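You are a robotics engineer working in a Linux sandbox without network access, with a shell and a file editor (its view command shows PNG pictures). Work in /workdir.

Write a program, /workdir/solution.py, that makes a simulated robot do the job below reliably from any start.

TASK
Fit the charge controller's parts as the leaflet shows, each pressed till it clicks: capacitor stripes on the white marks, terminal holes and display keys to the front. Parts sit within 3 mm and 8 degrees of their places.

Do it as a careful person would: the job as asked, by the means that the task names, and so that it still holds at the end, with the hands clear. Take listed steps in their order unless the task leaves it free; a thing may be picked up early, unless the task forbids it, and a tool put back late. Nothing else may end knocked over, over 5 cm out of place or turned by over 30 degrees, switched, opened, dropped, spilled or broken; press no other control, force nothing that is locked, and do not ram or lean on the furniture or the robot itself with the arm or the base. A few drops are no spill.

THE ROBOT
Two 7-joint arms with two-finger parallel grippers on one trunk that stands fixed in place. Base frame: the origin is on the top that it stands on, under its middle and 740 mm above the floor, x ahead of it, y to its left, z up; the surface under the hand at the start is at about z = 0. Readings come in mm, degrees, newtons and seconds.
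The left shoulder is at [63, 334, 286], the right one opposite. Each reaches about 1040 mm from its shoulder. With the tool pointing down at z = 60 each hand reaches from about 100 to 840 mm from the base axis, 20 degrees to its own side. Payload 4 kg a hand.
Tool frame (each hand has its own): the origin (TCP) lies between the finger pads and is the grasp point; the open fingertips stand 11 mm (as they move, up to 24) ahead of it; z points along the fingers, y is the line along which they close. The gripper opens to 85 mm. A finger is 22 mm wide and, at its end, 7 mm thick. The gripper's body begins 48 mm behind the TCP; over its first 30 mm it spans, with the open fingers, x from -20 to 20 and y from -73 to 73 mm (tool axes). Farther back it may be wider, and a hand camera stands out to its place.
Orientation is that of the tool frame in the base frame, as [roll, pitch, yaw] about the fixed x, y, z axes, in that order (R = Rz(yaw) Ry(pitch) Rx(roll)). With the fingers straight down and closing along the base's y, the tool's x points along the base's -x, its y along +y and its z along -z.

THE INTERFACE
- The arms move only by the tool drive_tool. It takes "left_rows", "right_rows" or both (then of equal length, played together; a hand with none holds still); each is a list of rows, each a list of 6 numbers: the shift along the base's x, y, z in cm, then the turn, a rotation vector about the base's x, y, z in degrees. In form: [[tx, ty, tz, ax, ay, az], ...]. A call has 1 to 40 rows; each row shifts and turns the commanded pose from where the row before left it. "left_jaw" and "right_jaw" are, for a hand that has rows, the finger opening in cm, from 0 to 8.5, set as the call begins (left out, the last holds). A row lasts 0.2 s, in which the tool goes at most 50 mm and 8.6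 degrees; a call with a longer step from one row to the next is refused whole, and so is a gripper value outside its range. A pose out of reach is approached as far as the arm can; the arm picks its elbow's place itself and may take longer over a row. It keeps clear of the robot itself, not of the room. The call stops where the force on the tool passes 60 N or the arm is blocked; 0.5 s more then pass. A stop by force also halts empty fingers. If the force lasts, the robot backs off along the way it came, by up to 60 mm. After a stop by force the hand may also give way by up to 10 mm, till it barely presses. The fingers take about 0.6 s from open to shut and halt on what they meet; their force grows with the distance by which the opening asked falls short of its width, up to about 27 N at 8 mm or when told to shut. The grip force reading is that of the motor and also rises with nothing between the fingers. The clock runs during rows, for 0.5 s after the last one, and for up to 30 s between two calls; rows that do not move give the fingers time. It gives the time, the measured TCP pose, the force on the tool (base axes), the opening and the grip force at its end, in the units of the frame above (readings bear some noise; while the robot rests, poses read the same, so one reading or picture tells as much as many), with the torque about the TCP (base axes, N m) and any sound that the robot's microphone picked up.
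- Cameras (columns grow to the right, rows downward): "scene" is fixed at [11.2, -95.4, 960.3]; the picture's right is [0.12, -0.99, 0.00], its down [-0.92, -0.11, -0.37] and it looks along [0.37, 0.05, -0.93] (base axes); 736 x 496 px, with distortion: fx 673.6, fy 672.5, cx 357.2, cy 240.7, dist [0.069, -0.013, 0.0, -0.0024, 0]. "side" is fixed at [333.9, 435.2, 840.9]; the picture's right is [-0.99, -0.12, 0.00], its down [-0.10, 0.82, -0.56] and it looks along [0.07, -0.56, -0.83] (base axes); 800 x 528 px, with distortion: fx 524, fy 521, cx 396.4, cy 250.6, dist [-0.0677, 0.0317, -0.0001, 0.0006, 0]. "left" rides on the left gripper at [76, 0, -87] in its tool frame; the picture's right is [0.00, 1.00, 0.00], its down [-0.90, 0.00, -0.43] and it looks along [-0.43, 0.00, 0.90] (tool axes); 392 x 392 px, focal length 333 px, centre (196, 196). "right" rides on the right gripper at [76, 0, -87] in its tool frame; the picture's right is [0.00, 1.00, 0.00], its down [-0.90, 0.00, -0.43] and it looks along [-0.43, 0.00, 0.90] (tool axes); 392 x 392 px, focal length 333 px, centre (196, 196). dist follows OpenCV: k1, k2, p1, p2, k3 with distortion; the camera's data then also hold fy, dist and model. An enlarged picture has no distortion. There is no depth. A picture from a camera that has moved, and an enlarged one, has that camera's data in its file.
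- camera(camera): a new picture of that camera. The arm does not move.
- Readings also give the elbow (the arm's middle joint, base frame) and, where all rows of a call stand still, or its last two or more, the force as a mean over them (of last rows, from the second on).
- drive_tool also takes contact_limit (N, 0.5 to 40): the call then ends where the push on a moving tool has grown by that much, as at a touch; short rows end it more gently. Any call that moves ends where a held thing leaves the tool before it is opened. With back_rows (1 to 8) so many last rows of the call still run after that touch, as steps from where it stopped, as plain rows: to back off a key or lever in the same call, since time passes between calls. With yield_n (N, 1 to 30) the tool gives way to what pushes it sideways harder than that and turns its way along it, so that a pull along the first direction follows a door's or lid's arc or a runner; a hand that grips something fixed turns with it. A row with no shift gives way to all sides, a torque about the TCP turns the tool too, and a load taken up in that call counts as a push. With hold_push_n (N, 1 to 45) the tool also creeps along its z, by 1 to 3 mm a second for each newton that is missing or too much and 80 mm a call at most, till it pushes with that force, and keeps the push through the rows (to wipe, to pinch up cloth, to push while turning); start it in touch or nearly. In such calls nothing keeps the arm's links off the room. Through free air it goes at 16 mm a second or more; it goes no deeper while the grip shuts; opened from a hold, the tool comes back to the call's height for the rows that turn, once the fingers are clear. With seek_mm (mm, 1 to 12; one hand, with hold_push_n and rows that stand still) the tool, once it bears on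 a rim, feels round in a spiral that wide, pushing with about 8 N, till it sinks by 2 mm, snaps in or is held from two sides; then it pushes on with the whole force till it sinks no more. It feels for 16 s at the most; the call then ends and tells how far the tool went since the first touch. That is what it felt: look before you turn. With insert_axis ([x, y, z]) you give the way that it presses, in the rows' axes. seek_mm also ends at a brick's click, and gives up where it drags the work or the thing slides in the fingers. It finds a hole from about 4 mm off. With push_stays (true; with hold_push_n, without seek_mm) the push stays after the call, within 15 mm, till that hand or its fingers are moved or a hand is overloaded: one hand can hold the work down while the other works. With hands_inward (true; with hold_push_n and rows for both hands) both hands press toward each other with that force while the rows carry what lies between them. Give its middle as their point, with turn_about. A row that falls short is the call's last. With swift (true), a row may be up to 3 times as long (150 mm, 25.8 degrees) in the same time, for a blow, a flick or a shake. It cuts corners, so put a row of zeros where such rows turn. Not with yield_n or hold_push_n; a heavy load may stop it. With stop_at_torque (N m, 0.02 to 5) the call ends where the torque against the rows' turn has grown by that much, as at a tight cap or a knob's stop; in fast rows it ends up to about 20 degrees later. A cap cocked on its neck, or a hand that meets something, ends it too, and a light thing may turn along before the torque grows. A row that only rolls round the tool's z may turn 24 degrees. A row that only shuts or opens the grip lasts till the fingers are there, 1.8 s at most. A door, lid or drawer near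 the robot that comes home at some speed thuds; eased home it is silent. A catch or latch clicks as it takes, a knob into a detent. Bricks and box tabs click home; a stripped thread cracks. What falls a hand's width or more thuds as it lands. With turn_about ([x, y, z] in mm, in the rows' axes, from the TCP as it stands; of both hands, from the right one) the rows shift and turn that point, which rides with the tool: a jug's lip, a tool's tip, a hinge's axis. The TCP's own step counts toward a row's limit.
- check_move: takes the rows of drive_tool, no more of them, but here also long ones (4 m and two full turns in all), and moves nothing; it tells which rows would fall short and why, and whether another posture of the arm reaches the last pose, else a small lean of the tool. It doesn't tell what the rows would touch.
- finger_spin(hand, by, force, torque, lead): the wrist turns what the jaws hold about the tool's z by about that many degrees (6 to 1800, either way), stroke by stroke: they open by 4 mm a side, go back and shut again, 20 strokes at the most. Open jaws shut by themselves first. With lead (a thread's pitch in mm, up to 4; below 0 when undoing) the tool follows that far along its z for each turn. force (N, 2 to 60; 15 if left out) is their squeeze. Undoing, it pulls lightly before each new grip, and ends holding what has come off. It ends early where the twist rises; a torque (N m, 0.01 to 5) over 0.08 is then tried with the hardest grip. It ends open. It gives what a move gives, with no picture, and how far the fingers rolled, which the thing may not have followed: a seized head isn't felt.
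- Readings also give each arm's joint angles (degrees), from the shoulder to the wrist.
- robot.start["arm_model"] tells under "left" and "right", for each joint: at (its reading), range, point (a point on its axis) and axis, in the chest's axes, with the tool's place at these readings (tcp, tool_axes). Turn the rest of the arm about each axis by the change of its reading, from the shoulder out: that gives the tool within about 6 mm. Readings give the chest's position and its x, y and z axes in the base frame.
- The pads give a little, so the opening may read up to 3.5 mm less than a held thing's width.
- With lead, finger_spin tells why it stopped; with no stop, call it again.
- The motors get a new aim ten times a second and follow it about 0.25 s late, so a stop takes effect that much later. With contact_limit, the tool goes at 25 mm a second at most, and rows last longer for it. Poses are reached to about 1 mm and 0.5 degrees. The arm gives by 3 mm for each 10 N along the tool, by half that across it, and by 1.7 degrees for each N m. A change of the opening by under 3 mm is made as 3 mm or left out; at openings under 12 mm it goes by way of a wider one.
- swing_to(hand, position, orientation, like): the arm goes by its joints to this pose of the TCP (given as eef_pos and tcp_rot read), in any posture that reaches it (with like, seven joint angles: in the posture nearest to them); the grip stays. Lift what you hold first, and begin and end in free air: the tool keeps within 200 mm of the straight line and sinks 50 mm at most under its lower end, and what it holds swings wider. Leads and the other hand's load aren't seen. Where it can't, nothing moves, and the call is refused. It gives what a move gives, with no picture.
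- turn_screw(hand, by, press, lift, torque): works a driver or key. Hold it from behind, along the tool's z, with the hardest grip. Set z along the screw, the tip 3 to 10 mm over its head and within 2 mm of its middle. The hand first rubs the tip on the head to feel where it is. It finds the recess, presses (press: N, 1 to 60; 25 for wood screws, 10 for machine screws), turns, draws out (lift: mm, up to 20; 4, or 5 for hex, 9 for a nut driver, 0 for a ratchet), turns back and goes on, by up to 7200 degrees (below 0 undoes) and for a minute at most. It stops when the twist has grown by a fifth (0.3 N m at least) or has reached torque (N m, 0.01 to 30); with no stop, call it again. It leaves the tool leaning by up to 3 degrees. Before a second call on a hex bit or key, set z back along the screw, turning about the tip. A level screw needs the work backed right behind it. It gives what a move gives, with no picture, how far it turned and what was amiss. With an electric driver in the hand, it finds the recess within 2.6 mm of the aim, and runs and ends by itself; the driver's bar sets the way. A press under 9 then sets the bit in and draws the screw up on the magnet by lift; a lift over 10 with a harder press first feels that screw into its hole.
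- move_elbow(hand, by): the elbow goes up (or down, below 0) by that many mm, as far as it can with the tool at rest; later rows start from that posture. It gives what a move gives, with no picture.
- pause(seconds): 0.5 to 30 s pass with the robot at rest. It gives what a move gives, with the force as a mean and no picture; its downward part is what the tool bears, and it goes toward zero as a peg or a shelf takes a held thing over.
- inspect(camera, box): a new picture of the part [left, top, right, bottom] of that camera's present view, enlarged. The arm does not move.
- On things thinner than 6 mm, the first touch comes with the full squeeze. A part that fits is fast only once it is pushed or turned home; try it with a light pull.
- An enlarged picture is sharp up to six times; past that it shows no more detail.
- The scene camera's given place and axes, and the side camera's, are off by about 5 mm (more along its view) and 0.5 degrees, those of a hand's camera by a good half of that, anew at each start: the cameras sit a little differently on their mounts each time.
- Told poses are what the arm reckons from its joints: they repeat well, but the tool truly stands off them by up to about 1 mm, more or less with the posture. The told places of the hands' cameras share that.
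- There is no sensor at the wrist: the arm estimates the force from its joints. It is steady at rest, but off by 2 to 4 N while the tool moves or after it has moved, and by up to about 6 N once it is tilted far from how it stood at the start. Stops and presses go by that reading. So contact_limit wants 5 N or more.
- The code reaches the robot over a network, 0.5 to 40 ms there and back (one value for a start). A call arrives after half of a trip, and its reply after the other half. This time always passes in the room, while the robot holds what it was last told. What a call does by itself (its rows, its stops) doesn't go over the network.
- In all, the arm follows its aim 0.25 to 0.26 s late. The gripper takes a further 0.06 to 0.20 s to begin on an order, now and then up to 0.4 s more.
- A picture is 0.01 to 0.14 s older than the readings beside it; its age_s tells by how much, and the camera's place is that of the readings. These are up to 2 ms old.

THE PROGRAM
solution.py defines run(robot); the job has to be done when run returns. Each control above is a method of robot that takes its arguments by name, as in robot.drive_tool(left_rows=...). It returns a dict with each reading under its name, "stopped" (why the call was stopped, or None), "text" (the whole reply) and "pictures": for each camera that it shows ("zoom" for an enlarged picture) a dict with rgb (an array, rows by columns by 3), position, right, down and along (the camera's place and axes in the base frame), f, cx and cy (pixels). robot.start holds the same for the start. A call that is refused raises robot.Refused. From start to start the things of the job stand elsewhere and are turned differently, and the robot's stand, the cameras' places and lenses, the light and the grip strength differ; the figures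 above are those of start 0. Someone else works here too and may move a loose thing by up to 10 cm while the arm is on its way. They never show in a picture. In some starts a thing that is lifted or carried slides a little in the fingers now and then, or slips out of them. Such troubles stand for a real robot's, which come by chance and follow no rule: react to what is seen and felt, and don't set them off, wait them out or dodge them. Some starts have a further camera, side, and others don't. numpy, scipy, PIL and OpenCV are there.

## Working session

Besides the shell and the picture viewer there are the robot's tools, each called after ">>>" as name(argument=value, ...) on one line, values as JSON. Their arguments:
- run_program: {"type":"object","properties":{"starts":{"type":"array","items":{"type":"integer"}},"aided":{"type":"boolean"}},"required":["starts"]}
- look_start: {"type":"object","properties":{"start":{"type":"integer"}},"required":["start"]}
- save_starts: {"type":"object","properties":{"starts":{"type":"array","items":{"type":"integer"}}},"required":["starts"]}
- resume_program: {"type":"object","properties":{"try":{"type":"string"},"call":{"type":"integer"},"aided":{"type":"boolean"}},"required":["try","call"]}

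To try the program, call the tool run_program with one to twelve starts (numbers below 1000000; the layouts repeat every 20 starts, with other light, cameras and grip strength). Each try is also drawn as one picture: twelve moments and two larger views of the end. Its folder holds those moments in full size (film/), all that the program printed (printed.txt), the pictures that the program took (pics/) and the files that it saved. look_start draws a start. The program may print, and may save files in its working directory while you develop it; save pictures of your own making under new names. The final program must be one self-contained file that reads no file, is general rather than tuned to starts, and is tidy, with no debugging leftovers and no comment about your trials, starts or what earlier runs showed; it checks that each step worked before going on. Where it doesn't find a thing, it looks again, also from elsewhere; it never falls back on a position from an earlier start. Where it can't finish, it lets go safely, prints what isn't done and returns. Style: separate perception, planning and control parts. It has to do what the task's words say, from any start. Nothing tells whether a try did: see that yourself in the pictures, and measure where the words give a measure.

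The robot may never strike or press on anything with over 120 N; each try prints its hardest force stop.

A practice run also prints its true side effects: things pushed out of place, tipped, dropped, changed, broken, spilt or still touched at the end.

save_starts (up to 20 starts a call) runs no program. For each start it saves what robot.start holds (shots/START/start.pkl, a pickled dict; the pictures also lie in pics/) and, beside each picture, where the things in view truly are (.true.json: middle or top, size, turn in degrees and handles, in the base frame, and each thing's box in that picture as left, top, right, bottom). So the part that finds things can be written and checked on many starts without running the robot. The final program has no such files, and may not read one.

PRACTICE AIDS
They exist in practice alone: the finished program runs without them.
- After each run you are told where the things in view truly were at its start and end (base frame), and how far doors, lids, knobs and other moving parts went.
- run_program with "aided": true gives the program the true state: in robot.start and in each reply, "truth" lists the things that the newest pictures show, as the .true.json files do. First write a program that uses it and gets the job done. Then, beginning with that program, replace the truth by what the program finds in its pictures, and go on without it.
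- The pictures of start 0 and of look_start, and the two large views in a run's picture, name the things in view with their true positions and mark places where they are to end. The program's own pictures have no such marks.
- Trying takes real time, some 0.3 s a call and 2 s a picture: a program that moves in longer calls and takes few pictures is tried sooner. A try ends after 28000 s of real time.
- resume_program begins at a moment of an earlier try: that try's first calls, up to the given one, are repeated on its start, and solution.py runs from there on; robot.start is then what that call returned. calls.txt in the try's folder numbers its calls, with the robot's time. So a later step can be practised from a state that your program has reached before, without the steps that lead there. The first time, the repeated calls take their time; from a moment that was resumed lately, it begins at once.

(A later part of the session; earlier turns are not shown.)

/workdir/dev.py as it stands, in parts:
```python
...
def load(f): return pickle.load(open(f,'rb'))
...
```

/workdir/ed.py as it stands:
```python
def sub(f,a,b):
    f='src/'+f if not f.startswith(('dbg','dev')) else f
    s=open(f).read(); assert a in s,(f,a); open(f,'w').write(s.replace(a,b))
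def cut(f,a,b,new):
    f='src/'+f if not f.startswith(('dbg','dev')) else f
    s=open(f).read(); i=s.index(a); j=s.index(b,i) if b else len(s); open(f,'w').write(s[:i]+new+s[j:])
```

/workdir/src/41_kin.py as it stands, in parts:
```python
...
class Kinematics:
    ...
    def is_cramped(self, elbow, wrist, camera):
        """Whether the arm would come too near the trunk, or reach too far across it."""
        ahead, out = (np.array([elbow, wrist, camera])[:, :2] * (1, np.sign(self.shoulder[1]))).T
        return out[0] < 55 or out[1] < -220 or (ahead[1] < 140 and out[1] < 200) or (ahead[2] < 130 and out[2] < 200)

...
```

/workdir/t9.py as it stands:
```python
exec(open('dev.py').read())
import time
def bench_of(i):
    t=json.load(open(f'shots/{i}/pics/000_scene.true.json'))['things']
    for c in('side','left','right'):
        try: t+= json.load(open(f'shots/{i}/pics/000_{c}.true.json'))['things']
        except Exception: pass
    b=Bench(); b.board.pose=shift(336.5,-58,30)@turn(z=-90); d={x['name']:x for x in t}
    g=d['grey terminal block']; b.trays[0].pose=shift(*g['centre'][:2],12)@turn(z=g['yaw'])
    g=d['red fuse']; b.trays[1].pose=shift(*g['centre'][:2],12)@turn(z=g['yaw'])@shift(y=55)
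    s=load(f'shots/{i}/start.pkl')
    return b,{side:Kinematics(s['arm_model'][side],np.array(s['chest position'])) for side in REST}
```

```bash
cd /workdir && cat w8.py | head -30; python3 - <<'E'
import pickle
d=pickle.load(open('/workdir/runs/018_start52/swings.pkl','rb')); print(len(d),d[0])
E
```

```text
exec(open('w7.py').read().split("for lo,hi")[0])
rows=[]
for r in R:
    k=r[0]; q=r[3] if r[7] else r[8]; sg=np.sign(k.shoulder[1]); dev,dq,el,wr=feat(k,r[2],q)
    if r[7] and dq.max()>40: continue
    rows.append((r[7] is None,el*(1,sg,1),wr*(1,sg,1),q,r[4][:3,3]*(1,sg,1)))
for name,i in (('wrist',2),('elbow',1)):
    print(name,'rows x, columns y'); print('     '+''.join(f'{y:7d}' for y in range(-350,400,50)))
    for x in range(-150,450,50):
        print(f'{x:5d}'+''.join((lambda a:f'{sum(a):4d}/{len(a)-sum(a):<2d}' if a else '       ')([r[0] for r in rows if x<=r[i][0]<x+50 and y<=r[i][1]<y+50]) for y in range(-350,400,50)))
ok=lambda k,q:(lambda f:f[3][0]>100 and f[3][1]*np.sign(k.shoulder[1])>-130 or f[3][1]*np.sign(k.shoulder[1])>200)(feat(k,q,q+1))
G=[r for r in R if ok(r[0],r[2]) and ok(r[0],r[3])]
print(len(G),sum(r[7] is not None for r in G))
for r in [r for r in G if r[7]][:25]:
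    dev,dq,el,wr=feat(r[0],r[2],r[3]); print(r[1][0],r[5],np.round(r[2]).astype(int),np.round(r[3]).astype(int),'dev',round(dev),'wr',wr.round())
3 [('left', array([ 28.9,  24.1,  -9.8,  65.5,   4. ,  90.8, 142.2]), array([9.59916429e+01, 3.86289213e+01, 5.32907052e-15, 8.77182212e+01,
       3.70606284e+01, 5.52041463e+01, 7.61231991e+01]), array([[-8.39626161e-01,  2.45024923e-01,  4.84758390e-01,
         1.56286154e+02],
       [ 2.12197808e-01,  9.69516780e-01, -1.22512462e-01,
        -2.15565257e+02],
       [-5.00000000e-01,  1.22464680e-16, -8.66025404e-01,
         1.60000000e+02],
       [ 0.00000000e+00,  0.00000000e+00,  0.00000000e+00,
         1.00000000e+00]]), 1, np.float64(0.571979288400144), None, array([94.9, 38.2, -1.6, 88.6, 38.5, 55.5, 74.9]), None), ('left', array([94.9, 38.2, -1.6, 88.6, 38.5, 55.5, 74.9]), array([ 82.46968946,  46.82160643,  -0.8       ,  68.33995246,
        13.07078451,  73.88985645, 108.71221791]), array([[-9.46653857e-01,  2.61623309e-01,  1.88152538e-01,
         1.90487596e+02],
       [ 2.93850974e-01,  9.40480676e-01,  1.70728382e-01,
        -2.03858608e+02],
       [-1.32287302e-01,  2.16910077e-01, -9.67187496e-01,
         1.60000000e+02],
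       [ 0.00000000e+00,  0.00000000e+00,  0.00000000e+00,
         1.00000000e+00]]), 0.5, np.float64(1.4294955732875287), None, array([ 81.4,  45.9,  -3.1,  66.3,  14.7,  77.1, 108.4]), None), ('left', array([ 81.4,  45.9,  -3.1,  66.3,  14.7,  77.1, 108.4]), array([ 7.00393789e+01,  5.54432129e+01,  2.22044605e-15,  4.80799049e+01,
       -1.23584310e+01,  9.22797129e+01,  1.42524436e+02]), array([[-8.02614368e-01,  5.20068803e-01, -2.92127739e-01,
         1.92356648e+02],
       [ 4.88704817e-01,  8.54124370e-01,  1.77874007e-01,
        -2.22545600e+02],
       [ 3.42020143e-01,  1.22464680e-16, -9.39692621e-01,
         1.60000000e+02],
       [ 0.00000000e+00,  0.00000000e+00,  0.00000000e+00,
         1.00000000e+00]]), 1, np.float64(1.4294955732875287), 'it found no way there; nothing moved', None, None), ('left', array([ 81.4,  45.9,  -3.1,  66.3,  14.7,  77.1, 108.4]), array([ 75.71968946,  50.67160643,  -1.55      ,  57.18995246,
         1.17078451,  84.68985645, 125.46221791]), array([[-9.20519432e-01,  3.87498730e-01, -4.99040056e-02,
         1.90503466e+02],
       [ 3.69490562e-01,  9.04930263e-01,  2.11136066e-01,
        -2.11723383e+02],
       [ 1.26974602e-01,  1.75916439e-01, -9.76182545e-01,
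         1.60000000e+02],
       [ 0.00000000e+00,  0.00000000e+00,  0.00000000e+00,
         1.00000000e+00]]), 0.5, np.float64(1.4294955732875287), None, array([ 74.3,  50.8,  -4.8,  55.8,   3.4,  86.1, 124.4]), None), ('left', array([ 74.3,  50.8,  -4.8,  55.8,   3.4,  86.1, 124.4]), array([ 7.00393789e+01,  5.54432129e+01,  2.66453526e-15,  4.80799049e+01,
       -1.23584310e+01,  9.22797129e+01,  1.42524436e+02]), array([[-8.02614368e-01,  5.20068803e-01, -2.92127739e-01,
         1.92356648e+02],
       [ 4.88704817e-01,  8.54124370e-01,  1.77874007e-01,
        -2.22545600e+02],
       [ 3.42020143e-01,  1.22464680e-16, -9.39692621e-01,
         1.60000000e+02],
       [ 0.00000000e+00,  0.00000000e+00,  0.00000000e+00,
         1.00000000e+00]]), 1, np.float64(1.4294955732875287), 'it found no way there; nothing moved', None, None), ('left', array([ 74.3,  50.8,  -4.8,  55.8,   3.4,  86.1, 124.4]), array([ 72.16968946,  53.12160643,  -2.4       ,  51.93995246,
        -4.47921549,  89.18985645, 133.46221791]), array([[-8.71446593e-01,  4.58232789e-01, -1.74943602e-01,
         1.90753351e+02],
       [ 4.23289983e-01,  8.82784261e-01,  2.03759915e-01,
        -2.19339547e+02],
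       [ 2.47806932e-01,  1.03514732e-01, -9.63264161e-01,
         1.60000000e+02],
       [ 0.00000000e+00,  0.00000000e+00,  0.00000000e+00,
         1.00000000e+00]]), 0.5, np.float64(1.4294955732875287), None, array([ 71.8,  53.3,  -3.1,  51.3,  -3.9,  89.7, 133.4]), None), ('left', array([ 71.8,  53.3,  -3.1,  51.3,  -3.9,  89.7, 133.4]), array([ 7.00393789e+01,  5.54432129e+01,  2.22044605e-15,  4.80799049e+01,
       -1.23584310e+01,  9.22797129e+01,  1.42524436e+02]), array([[-8.02614368e-01,  5.20068803e-01, -2.92127739e-01,
         1.92356648e+02],
       [ 4.88704817e-01,  8.54124370e-01,  1.77874007e-01,
        -2.22545600e+02],
       [ 3.42020143e-01,  1.22464680e-16, -9.39692621e-01,
         1.60000000e+02],
       [ 0.00000000e+00,  0.00000000e+00,  0.00000000e+00,
         1.00000000e+00]]), 1, np.float64(1.4294955732875287), 'it found no way there; nothing moved', None, None), ('left', array([ 71.8,  53.3,  -3.1,  51.3,  -3.9,  89.7, 133.4]), array([ 70.91968946,  54.37160643,  -1.55      ,  49.68995246,
        -8.12921549,  90.98985645, 137.96221791]), array([[-8.38701657e-01,  4.91589852e-01, -2.34351601e-01,
         1.91645620e+02],
       [ 4.55313779e-01,  8.69051812e-01,  1.93491413e-01,
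        -2.23696671e+02],
       [ 2.98782098e-01,  5.55788267e-02, -9.52702267e-01,
         1.60085911e+02],
       [ 0.00000000e+00,  0.00000000e+00,  0.00000000e+00,
         1.00000000e+00]]), 0.5, np.float64(1.4294955732875287), None, array([ 70.9,  54.5,  -1.4,  49.3,  -8.3,  91.3, 138.2]), None), ('left', array([ 70.9,  54.5,  -1.4,  49.3,  -8.3,  91.3, 138.2]), array([ 7.00393789e+01,  5.54432129e+01,  2.44249065e-15,  4.80799049e+01,
       -1.23584310e+01,  9.22797129e+01,  1.42524436e+02]), array([[-8.02614368e-01,  5.20068803e-01, -2.92127739e-01,
         1.92356648e+02],
       [ 4.88704817e-01,  8.54124370e-01,  1.77874007e-01,
        -2.22545600e+02],
       [ 3.42020143e-01,  1.22464680e-16, -9.39692621e-01,
         1.60000000e+02],
       [ 0.00000000e+00,  0.00000000e+00,  0.00000000e+00,
         1.00000000e+00]]), 1, np.float64(1.4294955732875287), 'it found no way there; nothing moved', None, None), ('left', array([ 70.9,  54.5,  -1.4,  49.3,  -8.3,  91.3, 138.2]), array([ 70.46968946,  54.97160643,  -0.7       ,  48.68995246,
       -10.32921549,  91.78985645, 140.36221791]), array([[-8.20385236e-01,  5.07117969e-01, -2.64199091e-01,
         1.91694717e+02],
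       [ 4.72547170e-01,  8.61426927e-01,  1.86127559e-01,
        -2.26194115e+02],
       [ 3.21976841e-01,  2.78505682e-02, -9.46338513e-01,
         1.60392847e+02],
       [ 0.00000000e+00,  0.00000000e+00,  0.00000000e+00,
         1.00000000e+00]]), 0.5, np.float64(1.4294955732875287), 'it found no way there; nothing moved', None, None), ('left', array([ 70.9,  54.5,  -1.4,  49.3,  -8.3,  91.3, 138.2]), array([ 70.68484473,  54.73580321,  -1.05      ,  48.99497623,
        -9.31460774,  91.54492823, 139.28110895]), array([[-8.28882812e-01,  5.00410913e-01, -2.50087845e-01,
         1.91994654e+02],
       [ 4.64790991e-01,  8.64807467e-01,  1.89942127e-01,
        -2.25212188e+02],
       [ 3.11326949e-01,  4.12019727e-02, -9.49409958e-01,
         1.60565406e+02],
       [ 0.00000000e+00,  0.00000000e+00,  0.00000000e+00,
         1.00000000e+00]]), 0.25, np.float64(1.4294955732875287), 'it found no way there; nothing moved', None, None), ('left', array([ 70.9,  54.5,  -1.4,  49.3,  -8.3,  91.3, 138.2]), array([ 6.41271042e+01,  1.91471826e+01,  1.62092562e-14,  1.13661507e+02,
        3.55271368e-15,  4.71913106e+01, -1.08368717e+02]), array([[ 7.16404078e-01,  6.97685600e-01,  8.54418437e-17,
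         2.20997689e+02],
       [ 6.97685600e-01, -7.16404078e-01, -8.77341961e-17,
         3.73377196e+00],
       [ 0.00000000e+00,  1.22464680e-16, -1.00000000e+00,
         1.60000000e+02],
       [ 0.00000000e+00,  0.00000000e+00,  0.00000000e+00,
         1.00000000e+00]]), 1, np.float64(0.8155402004035487), None, array([  64.5,   18.8,    1.4,  114. ,   -0.8,   47.4, -106.9]), None), ('left', array([  64.5,   18.8,    1.4,  114. ,   -0.8,   47.4, -106.9]), array([ 36.36248376,  34.61972759,   0.7       , 101.50534188,
       -18.27266844,  69.72958201,  23.54474449]), array([[ 5.70996083e-01, -6.55346779e-01, -4.94453917e-01,
         2.76744139e+02],
       [-7.53474030e-01, -6.57477383e-01,  1.30602989e-03,
         6.14651563e+01],
       [-3.25948169e-01,  3.71812762e-01, -8.69203560e-01,
         1.60000000e+02],
       [ 0.00000000e+00,  0.00000000e+00,  0.00000000e+00,
         1.00000000e+00]]), 0.5, np.float64(1.804463967301951), None, array([ 34.8,  32.4,  -1.8,  99.8, -16.7,  73. ,  20.7]), None), ('left', array([ 34.8,  32.4,  -1.8,  99.8, -16.7,  73. ,  20.7]), array([ 8.22496753e+00,  5.04394552e+01, -4.44089210e-16,  8.90106838e+01,
       -3.57453369e+01,  9.20591640e+01,  1.53989489e+02]), array([[-4.13731479e-01, -5.61520306e-01, -7.16603942e-01,
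         3.61690152e+02],
       [-2.80760153e-01,  8.27462957e-01, -4.86290850e-01,
         1.09312295e+02],
       [ 8.66025404e-01,  1.22464680e-16, -5.00000000e-01,
         1.60000000e+02],
       [ 0.00000000e+00,  0.00000000e+00,  0.00000000e+00,
         1.00000000e+00]]), 1, np.float64(1.804463967301951), None, array([  5.1,  50.4,  -4.2,  89. , -33.3,  90.8, 151.9]), None), ('left', array([  5.1,  50.4,  -4.2,  89. , -33.3,  90.8, 151.9]), array([ 38.96472382,  41.50928295,  -2.1       ,  91.6933462 ,
       -13.21817435,  62.16562826,  67.84866032]), array([[-1.74695022e-01, -9.25803701e-01, -3.35215380e-01,
         3.43000198e+02],
       [-9.81981094e-01,  1.88743805e-01, -9.52450853e-03,
        -1.99589023e+00],
       [ 7.20876515e-02,  3.27511714e-01, -9.42094020e-01,
         1.60000000e+02],
       [ 0.00000000e+00,  0.00000000e+00,  0.00000000e+00,
         1.00000000e+00]]), 0.5, np.float64(0.02404704256649716), None, array([ 38.5,  36. ,  -3.1,  87.7, -11.9,  71.3,  65. ]), None), ('left', array([ 38.5,  36. ,  -3.1,  87.7, -11.9,  71.3,  65. ]), array([55.66472382, 34.30928295, -1.55      , 91.0433462 , -2.51817435,
       52.41562826, 24.39866032]), array([[ 1.77304747e-01, -9.83947645e-01, -2.02657874e-02,
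         3.23978306e+02],
       [-9.82565144e-01, -1.75809565e-01, -6.04857450e-02,
        -1.01444533e+02],
       [ 5.59518870e-02,  3.06377072e-02, -9.97963918e-01,
         1.60000000e+02],
       [ 0.00000000e+00,  0.00000000e+00,  0.00000000e+00,
         1.00000000e+00]]), 0.5, np.float64(0.02404704256649716), None, array([55.9, 33.1, -1.3, 89.3, -2.4, 55.3, 24.2]), None), ('left', array([55.9, 33.1, -1.3, 89.3, -2.4, 55.3, 24.2]), array([ 7.28294476e+01,  3.26185659e+01, -2.66453526e-15,  9.43866924e+01,
        6.86365131e+00,  3.35312565e+01, -1.62026794e+01]), array([[ 4.45486870e-01, -8.80483268e-01,  1.62143961e-01,
         2.51381844e+02],
       [-8.27383629e-01, -4.74077225e-01, -3.01143013e-01,
        -2.14350478e+02],
       [ 3.42020143e-01,  1.22464680e-16, -9.39692621e-01,
         1.60000000e+02],
       [ 0.00000000e+00,  0.00000000e+00,  0.00000000e+00,
         1.00000000e+00]]), 1, np.float64(0.02404704256649716), None, array([ 72.8,  32.1,   0.5,  95.4,   6.4,  32.9, -15.4]), None), ('left', array([ 72.8,  32.1,   0.5,  95.4,   6.4,  32.9, -15.4]), array([ 74.214744  ,  28.47344501,   0.25      , 102.05496637,
         5.56225116,  49.48134525,  -2.67466778]), array([[ 2.60015311e-01, -9.62804532e-01,  7.34868798e-02,
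         2.02521201e+02],
       [-9.65604932e-01, -2.59339890e-01,  1.87540173e-02,
        -8.71470406e+01],
       [ 1.00162647e-03, -7.58346560e-02, -9.97120442e-01,
         1.60000000e+02],
       [ 0.00000000e+00,  0.00000000e+00,  0.00000000e+00,
         1.00000000e+00]]), 0.5, np.float64(0.009770659398386155), None, array([ 72.8,  27. ,  -1.6, 100.4,   6.4,  52.6,  -3.1]), None), ('left', array([ 72.8,  27. ,  -1.6, 100.4,   6.4,  52.6,  -3.1]), array([ 7.56294880e+01,  2.48468900e+01, -2.22044605e-16,  1.08709933e+02,
        4.72450233e+00,  6.60626905e+01,  1.00506644e+01]), array([[ 2.71440595e-02, -9.99582709e-01, -9.87962971e-03,
         1.57488263e+02],
       [-9.39300496e-01, -2.88861048e-02,  3.41877422e-01,
         4.92667690e+01],
       [-3.42020143e-01,  1.22464680e-16, -9.39692621e-01,
         1.60000000e+02],
       [ 0.00000000e+00,  0.00000000e+00,  0.00000000e+00,
         1.00000000e+00]]), 1, np.float64(0.009770659398386155), None, array([ 73.7,  24.3,  -2.1, 109.6,   5.8,  65.7,   9.3]), None), ('left', array([ 73.7,  24.3,  -2.1, 109.6,   5.8,  65.7,   9.3]), array([ 7.01480864e+01,  4.32093033e+01,  1.19904087e-14,  7.35421309e+01,
       -1.03938103e+01,  8.06656090e+01,  1.51898609e+02]), array([[-7.32525086e-01,  6.26356287e-01, -2.66617327e-01,
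         1.70773108e+02],
       [ 5.88582381e-01,  7.79536915e-01,  2.14226467e-01,
        -1.33289708e+02],
       [ 3.42020143e-01,  1.22464680e-16, -9.39692621e-01,
         1.60000000e+02],
       [ 0.00000000e+00,  0.00000000e+00,  0.00000000e+00,
         1.00000000e+00]]), 1, np.float64(1.6156418714063487), None, array([ 67.8,  42.9,  -3.6,  74.3,  -8. ,  80.1, 150.4]), None), ('left', array([ 67.8,  42.9,  -3.6,  74.3,  -8. ,  80.1, 150.4]), array([ 92.0074537 ,  39.90442377,  -1.8       , 102.61342147,
       -47.56518828,  10.73951816,  82.23209127]), array([[-5.99067920e-01, -7.79295598e-01, -1.83893555e-01,
        -2.37466518e+01],
       [-6.32386930e-01,  6.01363804e-01, -4.88313551e-01,
        -2.81445497e+02],
       [ 4.91127528e-01, -1.76240138e-01, -8.53073412e-01,
         1.60000000e+02],
       [ 0.00000000e+00,  0.00000000e+00,  0.00000000e+00,
         1.00000000e+00]]), 0.5, np.float64(0.9509834211024164), 'it found no way there; nothing moved', None, None), ('left', array([ 67.8,  42.9,  -3.6,  74.3,  -8. ,  80.1, 150.4]), array([ 79.90372685,  41.40221189,  -2.7       ,  88.45671074,
       -27.78259414,  45.41975908, 116.31604563]), array([[-9.39967853e-01, -4.51599509e-02, -3.38264337e-01,
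         3.06069711e+01],
       [ 1.93171520e-02,  9.82575868e-01, -1.84858029e-01,
        -2.40883855e+02],
       [ 3.40718554e-01, -1.80293878e-01, -9.22716618e-01,
         1.60000000e+02],
       [ 0.00000000e+00,  0.00000000e+00,  0.00000000e+00,
         1.00000000e+00]]), 0.25, np.float64(0.9509834211024164), 'it found no way there; nothing moved', None, None), ('left', array([ 67.8,  42.9,  -3.6,  74.3,  -8. ,  80.1, 150.4]), array([ 5.68522654e+01,  4.77976106e+01, -4.44089210e-16,  6.41468326e+01,
< truncated lines 193-4779 >
...(3.113762584998737), None, array([ 15.2,  61.2, -36.8,  92.9,   1.7,  99. , 147.1]), None), ('right', array([ 15.2,  61.2, -36.8,  92.9,   1.7,  99. , 147.1]), array([ 25.2556545 ,  32.28763732, -18.4       , 116.8494529 ,
         3.15638534,  57.45654067,  69.59462829]), array([[-4.26016137e-01,  8.15722766e-01, -3.91295016e-01,
         2.35918844e+02],
       [ 9.04604290e-01,  3.77196750e-01, -1.98541010e-01,
        -1.52743424e+02],
       [-1.43578941e-02, -4.38546406e-01, -8.98594040e-01,
         1.60000000e+02],
       [ 0.00000000e+00,  0.00000000e+00,  0.00000000e+00,
         1.00000000e+00]]), 0.5, np.float64(0.006972694508803538), None, array([ 28.1,  24.4, -13.6, 113.6,  -1. ,  67.7,  73.6]), None), ('right', array([ 28.1,  24.4, -13.6, 113.6,  -1. ,  67.7,  73.6]), array([ 31.7056545 ,  13.88763732,  -6.8       , 127.1994529 ,
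         1.80638534,  41.80654067,  32.84462829]), array([[ 2.98702602e-01,  9.53387272e-01, -4.28174065e-02,
         2.81732206e+02],
       [ 9.53665437e-01, -2.99886118e-01, -2.44068178e-02,
        -1.56140133e+02],
       [-3.61083215e-02, -3.35409488e-02, -9.98785536e-01,
         1.60000000e+02],
       [ 0.00000000e+00,  0.00000000e+00,  0.00000000e+00,
         1.00000000e+00]]), 0.5, np.float64(0.006972694508803538), None, array([ 33.5,  11.2,  -4.3, 125.4,   0.5,  46.2,  34.5]), None), ('right', array([ 33.5,  11.2,  -4.3, 125.4,   0.5,  46.2,  34.5]), array([ 3.53113090e+01,  3.37527464e+00, -2.75335310e-14,  1.40798906e+02,
        4.61277069e+00,  1.59130813e+01, -7.91074342e+00]), array([[ 8.00233153e-01,  5.24207881e-01,  2.91261048e-01,
         3.20638226e+02],
       [ 4.92594277e-01, -8.51590334e-01,  1.79289655e-01,
        -1.59031991e+02],
       [ 3.42020143e-01,  1.22464680e-16, -9.39692621e-01,
         1.60000000e+02],
       [ 0.00000000e+00,  0.00000000e+00,  0.00000000e+00,
         1.00000000e+00]]), 1, np.float64(0.006972694508803538), None, array([ 35.6,   2.8,   2.5, 141.1,   0.9,  16.2,  -2.1]), None), ('right', array([ 35.6,   2.8,   2.5, 141.1,   0.9,  16.2,  -2.1]), array([ 4.70000071e+01,  1.78983466e+01,  8.43769499e-15,  1.15651883e+02,
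       -5.21804822e-15,  4.64497701e+01, -1.22459182e+02]), array([[ 2.51069769e-01, -9.67968993e-01, -1.18542013e-16,
         3.03712571e+02],
       [-9.67968993e-01, -2.51069769e-01, -3.07471789e-17,
        -7.39719128e+01],
       [ 0.00000000e+00,  1.22464680e-16, -1.00000000e+00,
         1.60000000e+02],
       [ 0.00000000e+00,  0.00000000e+00,  0.00000000e+00,
         1.00000000e+00]]), 1, np.float64(1.0414063454331575), None, array([  47.7,   17.2,    2.5,  116.4,   -1.5,   46.4, -119.6]), None), ('right', array([  47.7,   17.2,    2.5,  116.4,   -1.5,   46.4, -119.6]), array([  65.14622912,   36.60578925,   19.77067986,  113.02398808,
         -1.12866975,   67.0789139 , -133.89154763]), array([[ 8.98470941e-02, -9.60003865e-01, -2.65184825e-01,
         2.34279936e+02],
       [-8.45118563e-01,  6.73981809e-02, -5.30316136e-01,
        -1.72252307e+02],
       [ 5.26979064e-01,  2.71760988e-01, -8.05259818e-01,
         1.60000000e+02],
       [ 0.00000000e+00,  0.00000000e+00,  0.00000000e+00,
         1.00000000e+00]]), 0.5, np.float64(3.1343382854707835), None, array([  66.1,   30.6,   21.1,  110.7,    0.5,   75.3, -134.1]), None), ('right', array([  66.1,   30.6,   21.1,  110.7,    0.5,   75.3, -134.1]), array([  82.59245825,   56.01157851,   37.04135973,  109.64797616,
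         -0.7573395 ,   87.75782781, -148.18309526]), array([[-1.12015499e-01, -9.44847224e-01, -3.07760054e-01,
         1.92450982e+02],
       [-3.23156783e-01,  3.27511408e-01, -8.87865965e-01,
        -2.42914807e+02],
       [ 9.39692621e-01,  1.22464680e-16, -3.42020143e-01,
         1.60000000e+02],
       [ 0.00000000e+00,  0.00000000e+00,  0.00000000e+00,
         1.00000000e+00]]), 1, np.float64(3.1343382854707835), None, array([ 8.290e+01,  5.470e+01,  3.820e+01,  1.116e+02,  1.000e-01,
        8.690e+01, -1.477e+02]), None), ('right', array([ 8.290e+01,  5.470e+01,  3.820e+01,  1.116e+02,  1.000e-01,
        8.690e+01, -1.477e+02]), array([ 115.66299844,   61.23620736,   53.62646181,  129.33538821,
         50.51159456,   30.82326634, -149.1570732 ]), array([[ 3.11428894e-01, -4.13383164e-01,  8.55643853e-01,
         3.87264814e+02],
       [-1.41385369e-01, -9.10557170e-01, -3.88453109e-01,
        -1.33074705e+02],
       [ 9.39692621e-01,  1.22464680e-16, -3.42020143e-01,
         1.60000000e+02],
       [ 0.00000000e+00,  0.00000000e+00,  0.00000000e+00,
         1.00000000e+00]]), 1, np.float64(5.45501535350813), 'it found no way there; nothing moved', None, None), ('right', array([ 8.290e+01,  5.470e+01,  3.820e+01,  1.116e+02,  1.000e-01,
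        8.690e+01, -1.477e+02]), array([  99.28149922,   57.96810368,   45.9132309 ,  120.46769411,
         25.30579728,   58.86163317, -148.4285366 ]), array([[-6.26608359e-04, -9.00299748e-01,  4.35275917e-01,
         3.36834000e+02],
       [-3.35099302e-01, -4.09919142e-01, -8.48336496e-01,
        -2.38495721e+02],
       [ 9.42185165e-01, -1.46392045e-01, -3.01432638e-01,
         1.63313317e+02],
       [ 0.00000000e+00,  0.00000000e+00,  0.00000000e+00,
         1.00000000e+00]]), 0.5, np.float64(5.45501535350813), None, array([  99.5,   58. ,   46.4,  120.7,   25.2,   58.6, -148.4]), None), ('right', array([  99.5,   58. ,   46.4,  120.7,   25.2,   58.6, -148.4]), array([ 115.66299844,   61.23620736,   53.62646181,  129.33538821,
         50.51159456,   30.82326634, -149.1570732 ]), array([[ 3.11428894e-01, -4.13383164e-01,  8.55643853e-01,
         3.87264814e+02],
       [-1.41385369e-01, -9.10557170e-01, -3.88453109e-01,
        -1.33074705e+02],
       [ 9.39692621e-01,  1.22464680e-16, -3.42020143e-01,
         1.60000000e+02],
       [ 0.00000000e+00,  0.00000000e+00,  0.00000000e+00,
         1.00000000e+00]]), 1, np.float64(5.45501535350813), 'it found no way there; nothing moved', None, None), ('right', array([  99.5,   58. ,   46.4,  120.7,   25.2,   58.6, -148.4]), array([ 107.58149922,   59.61810368,   50.0132309 ,  125.01769411,
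         37.85579728,   44.71163317, -148.7785366 ]), array([[ 1.45056359e-01, -6.93007995e-01,  7.06189286e-01,
         3.80482493e+02],
       [-2.78984414e-01, -7.13424831e-01, -6.42801029e-01,
        -1.86154915e+02],
       [ 9.49279289e-01, -1.03773308e-01, -2.96825032e-01,
         1.64125417e+02],
       [ 0.00000000e+00,  0.00000000e+00,  0.00000000e+00,
         1.00000000e+00]]), 0.5, np.float64(5.45501535350813), 'it found no way there; nothing moved', None, None), ('right', array([  99.5,   58. ,   46.4,  120.7,   25.2,   58.6, -148.4]), array([ 103.54074961,   58.80905184,   48.20661545,  122.85884705,
         31.52789864,   51.65581658, -148.5892683 ]), array([[ 6.51493700e-02, -8.08692008e-01,  5.84617746e-01,
         3.62763791e+02],
       [-3.17242407e-01, -5.72251237e-01, -7.56231357e-01,
        -2.15696934e+02],
       [ 9.46106566e-01, -1.36197390e-01, -2.93832940e-01,
         1.65518572e+02],
       [ 0.00000000e+00,  0.00000000e+00,  0.00000000e+00,
         1.00000000e+00]]), 0.25, np.float64(5.45501535350813), 'it found no way there; nothing moved', None, None), ('right', array([  99.5,   58. ,   46.4,  120.7,   25.2,   58.6, -148.4]), array([ 82.7316335 ,  53.78495389,  23.2       ,  92.83240525,
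        21.08086635,  74.58080046, -58.17075782]), array([[ 9.40131400e-01,  1.31549039e-01,  3.14406225e-01,
         3.43121103e+02],
       [ 3.29797713e-01, -5.83842646e-01, -7.41864527e-01,
        -7.87862017e+01],
       [ 8.59723117e-02,  8.01140802e-01, -5.92273011e-01,
         1.60000000e+02],
       [ 0.00000000e+00,  0.00000000e+00,  0.00000000e+00,
         1.00000000e+00]]), 0.5, np.float64(0.10688984411914497), None, array([ 82.3,  47.5,  22.6,  92. ,  23.3,  80.8, -56.1]), None), ('right', array([ 82.3,  47.5,  22.6,  92. ,  23.3,  80.8, -56.1]), array([6.59632670e+01, 4.95699078e+01, 1.42108547e-14, 6.49648105e+01,
       1.69617327e+01, 9.05616009e+01, 3.20584844e+01]), array([[-1.74967270e-01,  9.79378343e-01,  1.01017400e-01,
         3.38339503e+02],
       [ 8.48166525e-01,  2.02034801e-01, -4.89689172e-01,
         6.69946547e+01],
       [-5.00000000e-01,  1.22464680e-16, -8.66025404e-01,
         1.60000000e+02],
       [ 0.00000000e+00,  0.00000000e+00,  0.00000000e+00,
         1.00000000e+00]]), 1, np.float64(0.10688984411914497), None, array([65.1, 48.7, -1. , 66.6, 17.8, 89.7, 31.6]), None), ('right', array([65.1, 48.7, -1. , 66.6, 17.8, 89.7, 31.6]), array([ 45.27356745,  50.21040848,  -0.5       ,  70.73641941,
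       -11.54170927,  88.07368773,  84.1429284 ]), array([[-5.61254624e-01,  6.74798501e-01, -4.79213057e-01,
         3.26214114e+02],
       [ 8.17726143e-01,  5.41495305e-01, -1.95221559e-01,
         3.36102910e+01],
       [ 1.27757666e-01, -5.01431737e-01, -8.55713129e-01,
         1.60000000e+02],
       [ 0.00000000e+00,  0.00000000e+00,  0.00000000e+00,
         1.00000000e+00]]), 0.5, np.float64(1.503784518602647), None, array([ 43.7,  47.9,  -3.2,  69. , -10.1,  91.7,  82. ]), None), ('right', array([ 43.7,  47.9,  -3.2,  69. , -10.1,  91.7,  82. ]), array([ 2.54471349e+01,  5.17208170e+01, -4.44089210e-15,  7.48728388e+01,
       -4.08834185e+01,  8.64473755e+01,  1.36685857e+02]), array([[-5.38672683e-01,  5.45630411e-01, -6.41965105e-01,
         3.87647538e+02],
       [ 3.50724468e-01,  8.38025927e-01,  4.17977144e-01,
         4.45505322e+01],
       [ 7.66044443e-01,  1.22464680e-16, -6.42787610e-01,
         1.60000000e+02],
       [ 0.00000000e+00,  0.00000000e+00,  0.00000000e+00,
         1.00000000e+00]]), 1, np.float64(1.503784518602647), None, array([ 23.4,  51.3,  -2.4,  75.6, -39.1,  85.6, 136.2]), None), ('right', array([ 23.4,  51.3,  -2.4,  75.6, -39.1,  85.6, 136.2]), array([ -1.49313057,  26.48768336, -73.42875364, 124.62884439,
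        32.76578703,  52.17309246, 144.18445158]), array([[-5.61492593e-01, -8.27481763e-01, -1.01337289e-16,
         2.40530373e+02],
       [-8.27481763e-01,  5.61492593e-01,  6.87630106e-17,
        -9.18589028e+01],
       [ 0.00000000e+00,  1.22464680e-16, -1.00000000e+00,
         1.60000000e+02],
       [ 0.00000000e+00,  0.00000000e+00,  0.00000000e+00,
         1.00000000e+00]]), 1, np.float64(3.6818862906256835), None, array([ -1.7,  28.3, -72.7, 123.8,  34.6,  52.6, 144.2]), None), ('right', array([ -1.7,  28.3, -72.7, 123.8,  34.6,  52.6, 144.2]), array([ 18.81903808,  61.06326751,   0.        ,  74.22414277,
       -38.069089  , 105.62424375, 152.50580099]), array([[-3.20623083e-01,  3.48149080e-01, -8.80904681e-01,
         3.45427059e+02],
       [ 1.19073998e-01,  9.37439181e-01,  3.27153121e-01,
        -4.38121190e+01],
       [ 9.39692621e-01,  1.22464680e-16, -3.42020143e-01,
         1.60000000e+02],
       [ 0.00000000e+00,  0.00000000e+00,  0.00000000e+00,
         1.00000000e+00]]), 1, np.float64(1.7940606684514033), None, array([ 16.3,  60.8,  -3.4,  74.6, -35.7, 104.4, 151.3]), None), ('right', array([ 16.3,  60.8,  -3.4,  74.6, -35.7, 104.4, 151.3]), array([ 2.32803702e+01,  7.24805107e+00, -3.10862447e-15,  1.30745191e+02,
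        7.10542736e-15,  4.20067580e+01, -6.67034485e+01]), array([[ 7.26297859e-01, -6.87380113e-01, -8.41797855e-17,
         3.02150907e+02],
       [-6.87380113e-01, -7.26297859e-01, -8.89458349e-17,
        -2.31074599e+02],
       [ 0.00000000e+00,  1.22464680e-16, -1.00000000e+00,
         1.60000000e+02],
       [ 0.00000000e+00,  0.00000000e+00,  0.00000000e+00,
         1.00000000e+00]]), 1, np.float64(0.3089826415761447), None, array([ 25.3,   6.8,   3.7, 130.9,  -0.4,  42.5, -64.7]), None), ('right', array([ 25.3,   6.8,   3.7, 130.9,  -0.4,  42.5, -64.7]), array([9.19809439e+01, 1.93350613e+01, 4.44089210e-15, 1.24775631e+02,
       4.79994551e+01, 4.16555446e+01, 6.06085439e+01]), array([[-8.50345068e-01, -1.89431662e-01,  4.90946954e-01,
         2.00852137e+02],
       [-1.64052632e-01,  9.81893907e-01,  9.47158311e-02,
         1.75493301e+01],
       [-5.00000000e-01,  1.22464680e-16, -8.66025404e-01,
         1.60000000e+02],
       [ 0.00000000e+00,  0.00000000e+00,  0.00000000e+00,
         1.00000000e+00]]), 1, np.float64(0.5395349031696404), None, array([ 88.8,  18.8,  -3.6, 125.6,  49.5,  42.4,  59. ]), None), ('right', array([ 88.8,  18.8,  -3.6, 125.6,  49.5,  42.4,  59. ]), array([ 54.05191416,  19.72193092,  -1.8       , 120.80368435,
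        15.47431609,  49.93684051,   9.65850073]), array([[ 2.40648243e-01,  9.68074820e-01,  7.01636863e-02,
         2.74221222e+02],
       [ 9.45686132e-01, -2.17576059e-01, -2.41544119e-01,
        -1.22764098e+02],
       [-2.18565742e-01,  1.24482009e-01, -9.67850745e-01,
         1.60000000e+02],
       [ 0.00000000e+00,  0.00000000e+00,  0.00000000e+00,
         1.00000000e+00]]), 0.5, np.float64(0.1518450256429492), None, array([ 53.6,  17.1,  -2.1, 119.2,  14.9,  54. ,  10.8]), None), ('right', array([ 53.6,  17.1,  -2.1, 119.2,  14.9,  54. ,  10.8]), array([ 1.93038283e+01,  2.06438618e+01,  8.88178420e-15,  1.16007369e+02,
       -1.85513678e+01,  5.74736810e+01, -3.96829985e+01]), array([[ 7.93819349e-01, -5.35137602e-01, -2.88926614e-01,
         3.14389130e+02],
       [-5.02864856e-01, -8.44764906e-01,  1.83027839e-01,
        -1.58181356e+02],
       [-3.42020143e-01,  1.22464680e-16, -9.39692621e-01,
         1.60000000e+02],
       [ 0.00000000e+00,  0.00000000e+00,  0.00000000e+00,
         1.00000000e+00]]), 1, np.float64(0.1518450256429492), None, array([ 19.6,  20.4,   2. , 116.1, -18.7,  58.2, -38.2]), None), ('right', array([ 19.6,  20.4,   2. , 116.1, -18.7,  58.2, -38.2]), array([ 56.75438579,  27.49695341,  14.26606926, 119.16730197,
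         9.21626565,  56.9713507 , -90.69538788]), array([[ 7.62422955e-01, -6.37951942e-01, -1.08321448e-01,
         2.80950174e+02],
       [-6.13344322e-01, -6.59124284e-01, -4.35161367e-01,
        -1.98176071e+02],
       [ 2.06215424e-01,  3.98216610e-01, -8.93813525e-01,
         1.60000000e+02],
       [ 0.00000000e+00,  0.00000000e+00,  0.00000000e+00,
         1.00000000e+00]]), 0.5, np.float64(2.040994231920171), None, array([ 59.7,  22.7,  17.9, 116.9,   8.7,  63.9, -88.8]), None), ('right', array([ 59.7,  22.7,  17.9, 116.9,   8.7,  63.9, -88.8]), array([  93.90877158,   34.59390682,   26.53213853,  122.23460394,
         37.13253131,   55.7427014 , -143.19077576]), array([[ 4.53413811e-01, -7.08822719e-01,  5.40357538e-01,
         3.22715485e+02],
       [-4.55622461e-01, -7.05386669e-01, -5.42989705e-01,
        -1.56389362e+02],
       [ 7.66044443e-01,  1.22464680e-16, -6.42787610e-01,
         1.60000000e+02],
       [ 0.00000000e+00,  0.00000000e+00,  0.00000000e+00,
         1.00000000e+00]]), 1, np.float64(2.040994231920171), None, array([  94.5,   33.2,   28.1,  124.1,   37.7,   54.7, -142.8]), None)]
```

```bash
cd /workdir && cat > x9.py <<'E'
exec(open('w8.py').read().split("for name,i in")[0])
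rows=[r for r in rows if r[2][1]>-230 and (r[2][0]>140 or r[2][1]>200)]
print('     '+''.join(f'{y:7d}' for y in range(-50,200,25)))
for x in range(-100,350,50):
    print(f'{x:5d}'+''.join((lambda a:f'{sum(a):4d}/{len(a)-sum(a):<2d}' if a else '       ')([r[0] for r in rows if x<=r[1][0]<x+50 and y<=r[1][1]<y+25]) for y in range(-50,200,25)))
E
python3 x9.py | tail -11 | cut -c1-100; grep -h "SWING" runs/017_start52/log.txt | sed -n 5,7p | sed 's/.*got/got/' | cut -c1-100
```

```text
[[-175.0, 175.0], [-126.0, 126.0], [-175.0, 175.0], [2.0, 145.0], [-175.0, 175.0], [-117.0, 117.0], 
         -50    -25      0     25     50     75    100    125    150    175
 -100                                                                      
  -50          0/2                                                         
    0   2/0    1/0    1/0                  2/0                  1/0    3/0 
   50          3/0    1/0    2/0    4/0    3/0    2/0    4/0    3/0    5/0 
  100          7/1    3/0    6/0   10/0   20/0   19/0   16/0   15/0   16/0 
  150          3/2    7/0    9/0   14/0   11/0   14/0   18/0   16/0    9/0 
  200                        6/1   11/0   20/1    8/0   19/0   16/0   16/0 
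  250                        1/0    4/0    4/0   13/0   15/0   11/0    9/0 
  300                               1/0    3/0    7/0    5/0    4/0    2/0 
got [ 60.  28.   1.  99.  11.  48. -66.] E[163.9, 161.1, 656.9]  
got [  54.   32.    2.   97.   -1.   51. -142.] E[194.0, 151.1, 641.9]  
got [  64.   49.    3.   60.    9.   93. -153.] E[201.9, 47.0, 563.2]  
```

```bash
cd /workdir && python3 - <<'E'
from ed import *
sub('41_kin.py','out[0] < 55 or out[1] < -220','out[0] < 15 or out[1] < -240')
E
export OMP_NUM_THREADS=1; time timeout 560 python3 mock.py 5 | cut -c1-300; grep -c SWING runs/mock/log.txt; grep TROUBLE runs/mock/log.txt | head
```

```text
All parts are fitted.
clicked 16 rim 0 calls 389
[]
69
real	1m9.421s
user	1m5.424s
sys	0m2.380s
```

```bash
cd /workdir && cat src/*.py dbg.py > solution.py
```

```text
(no output)
```

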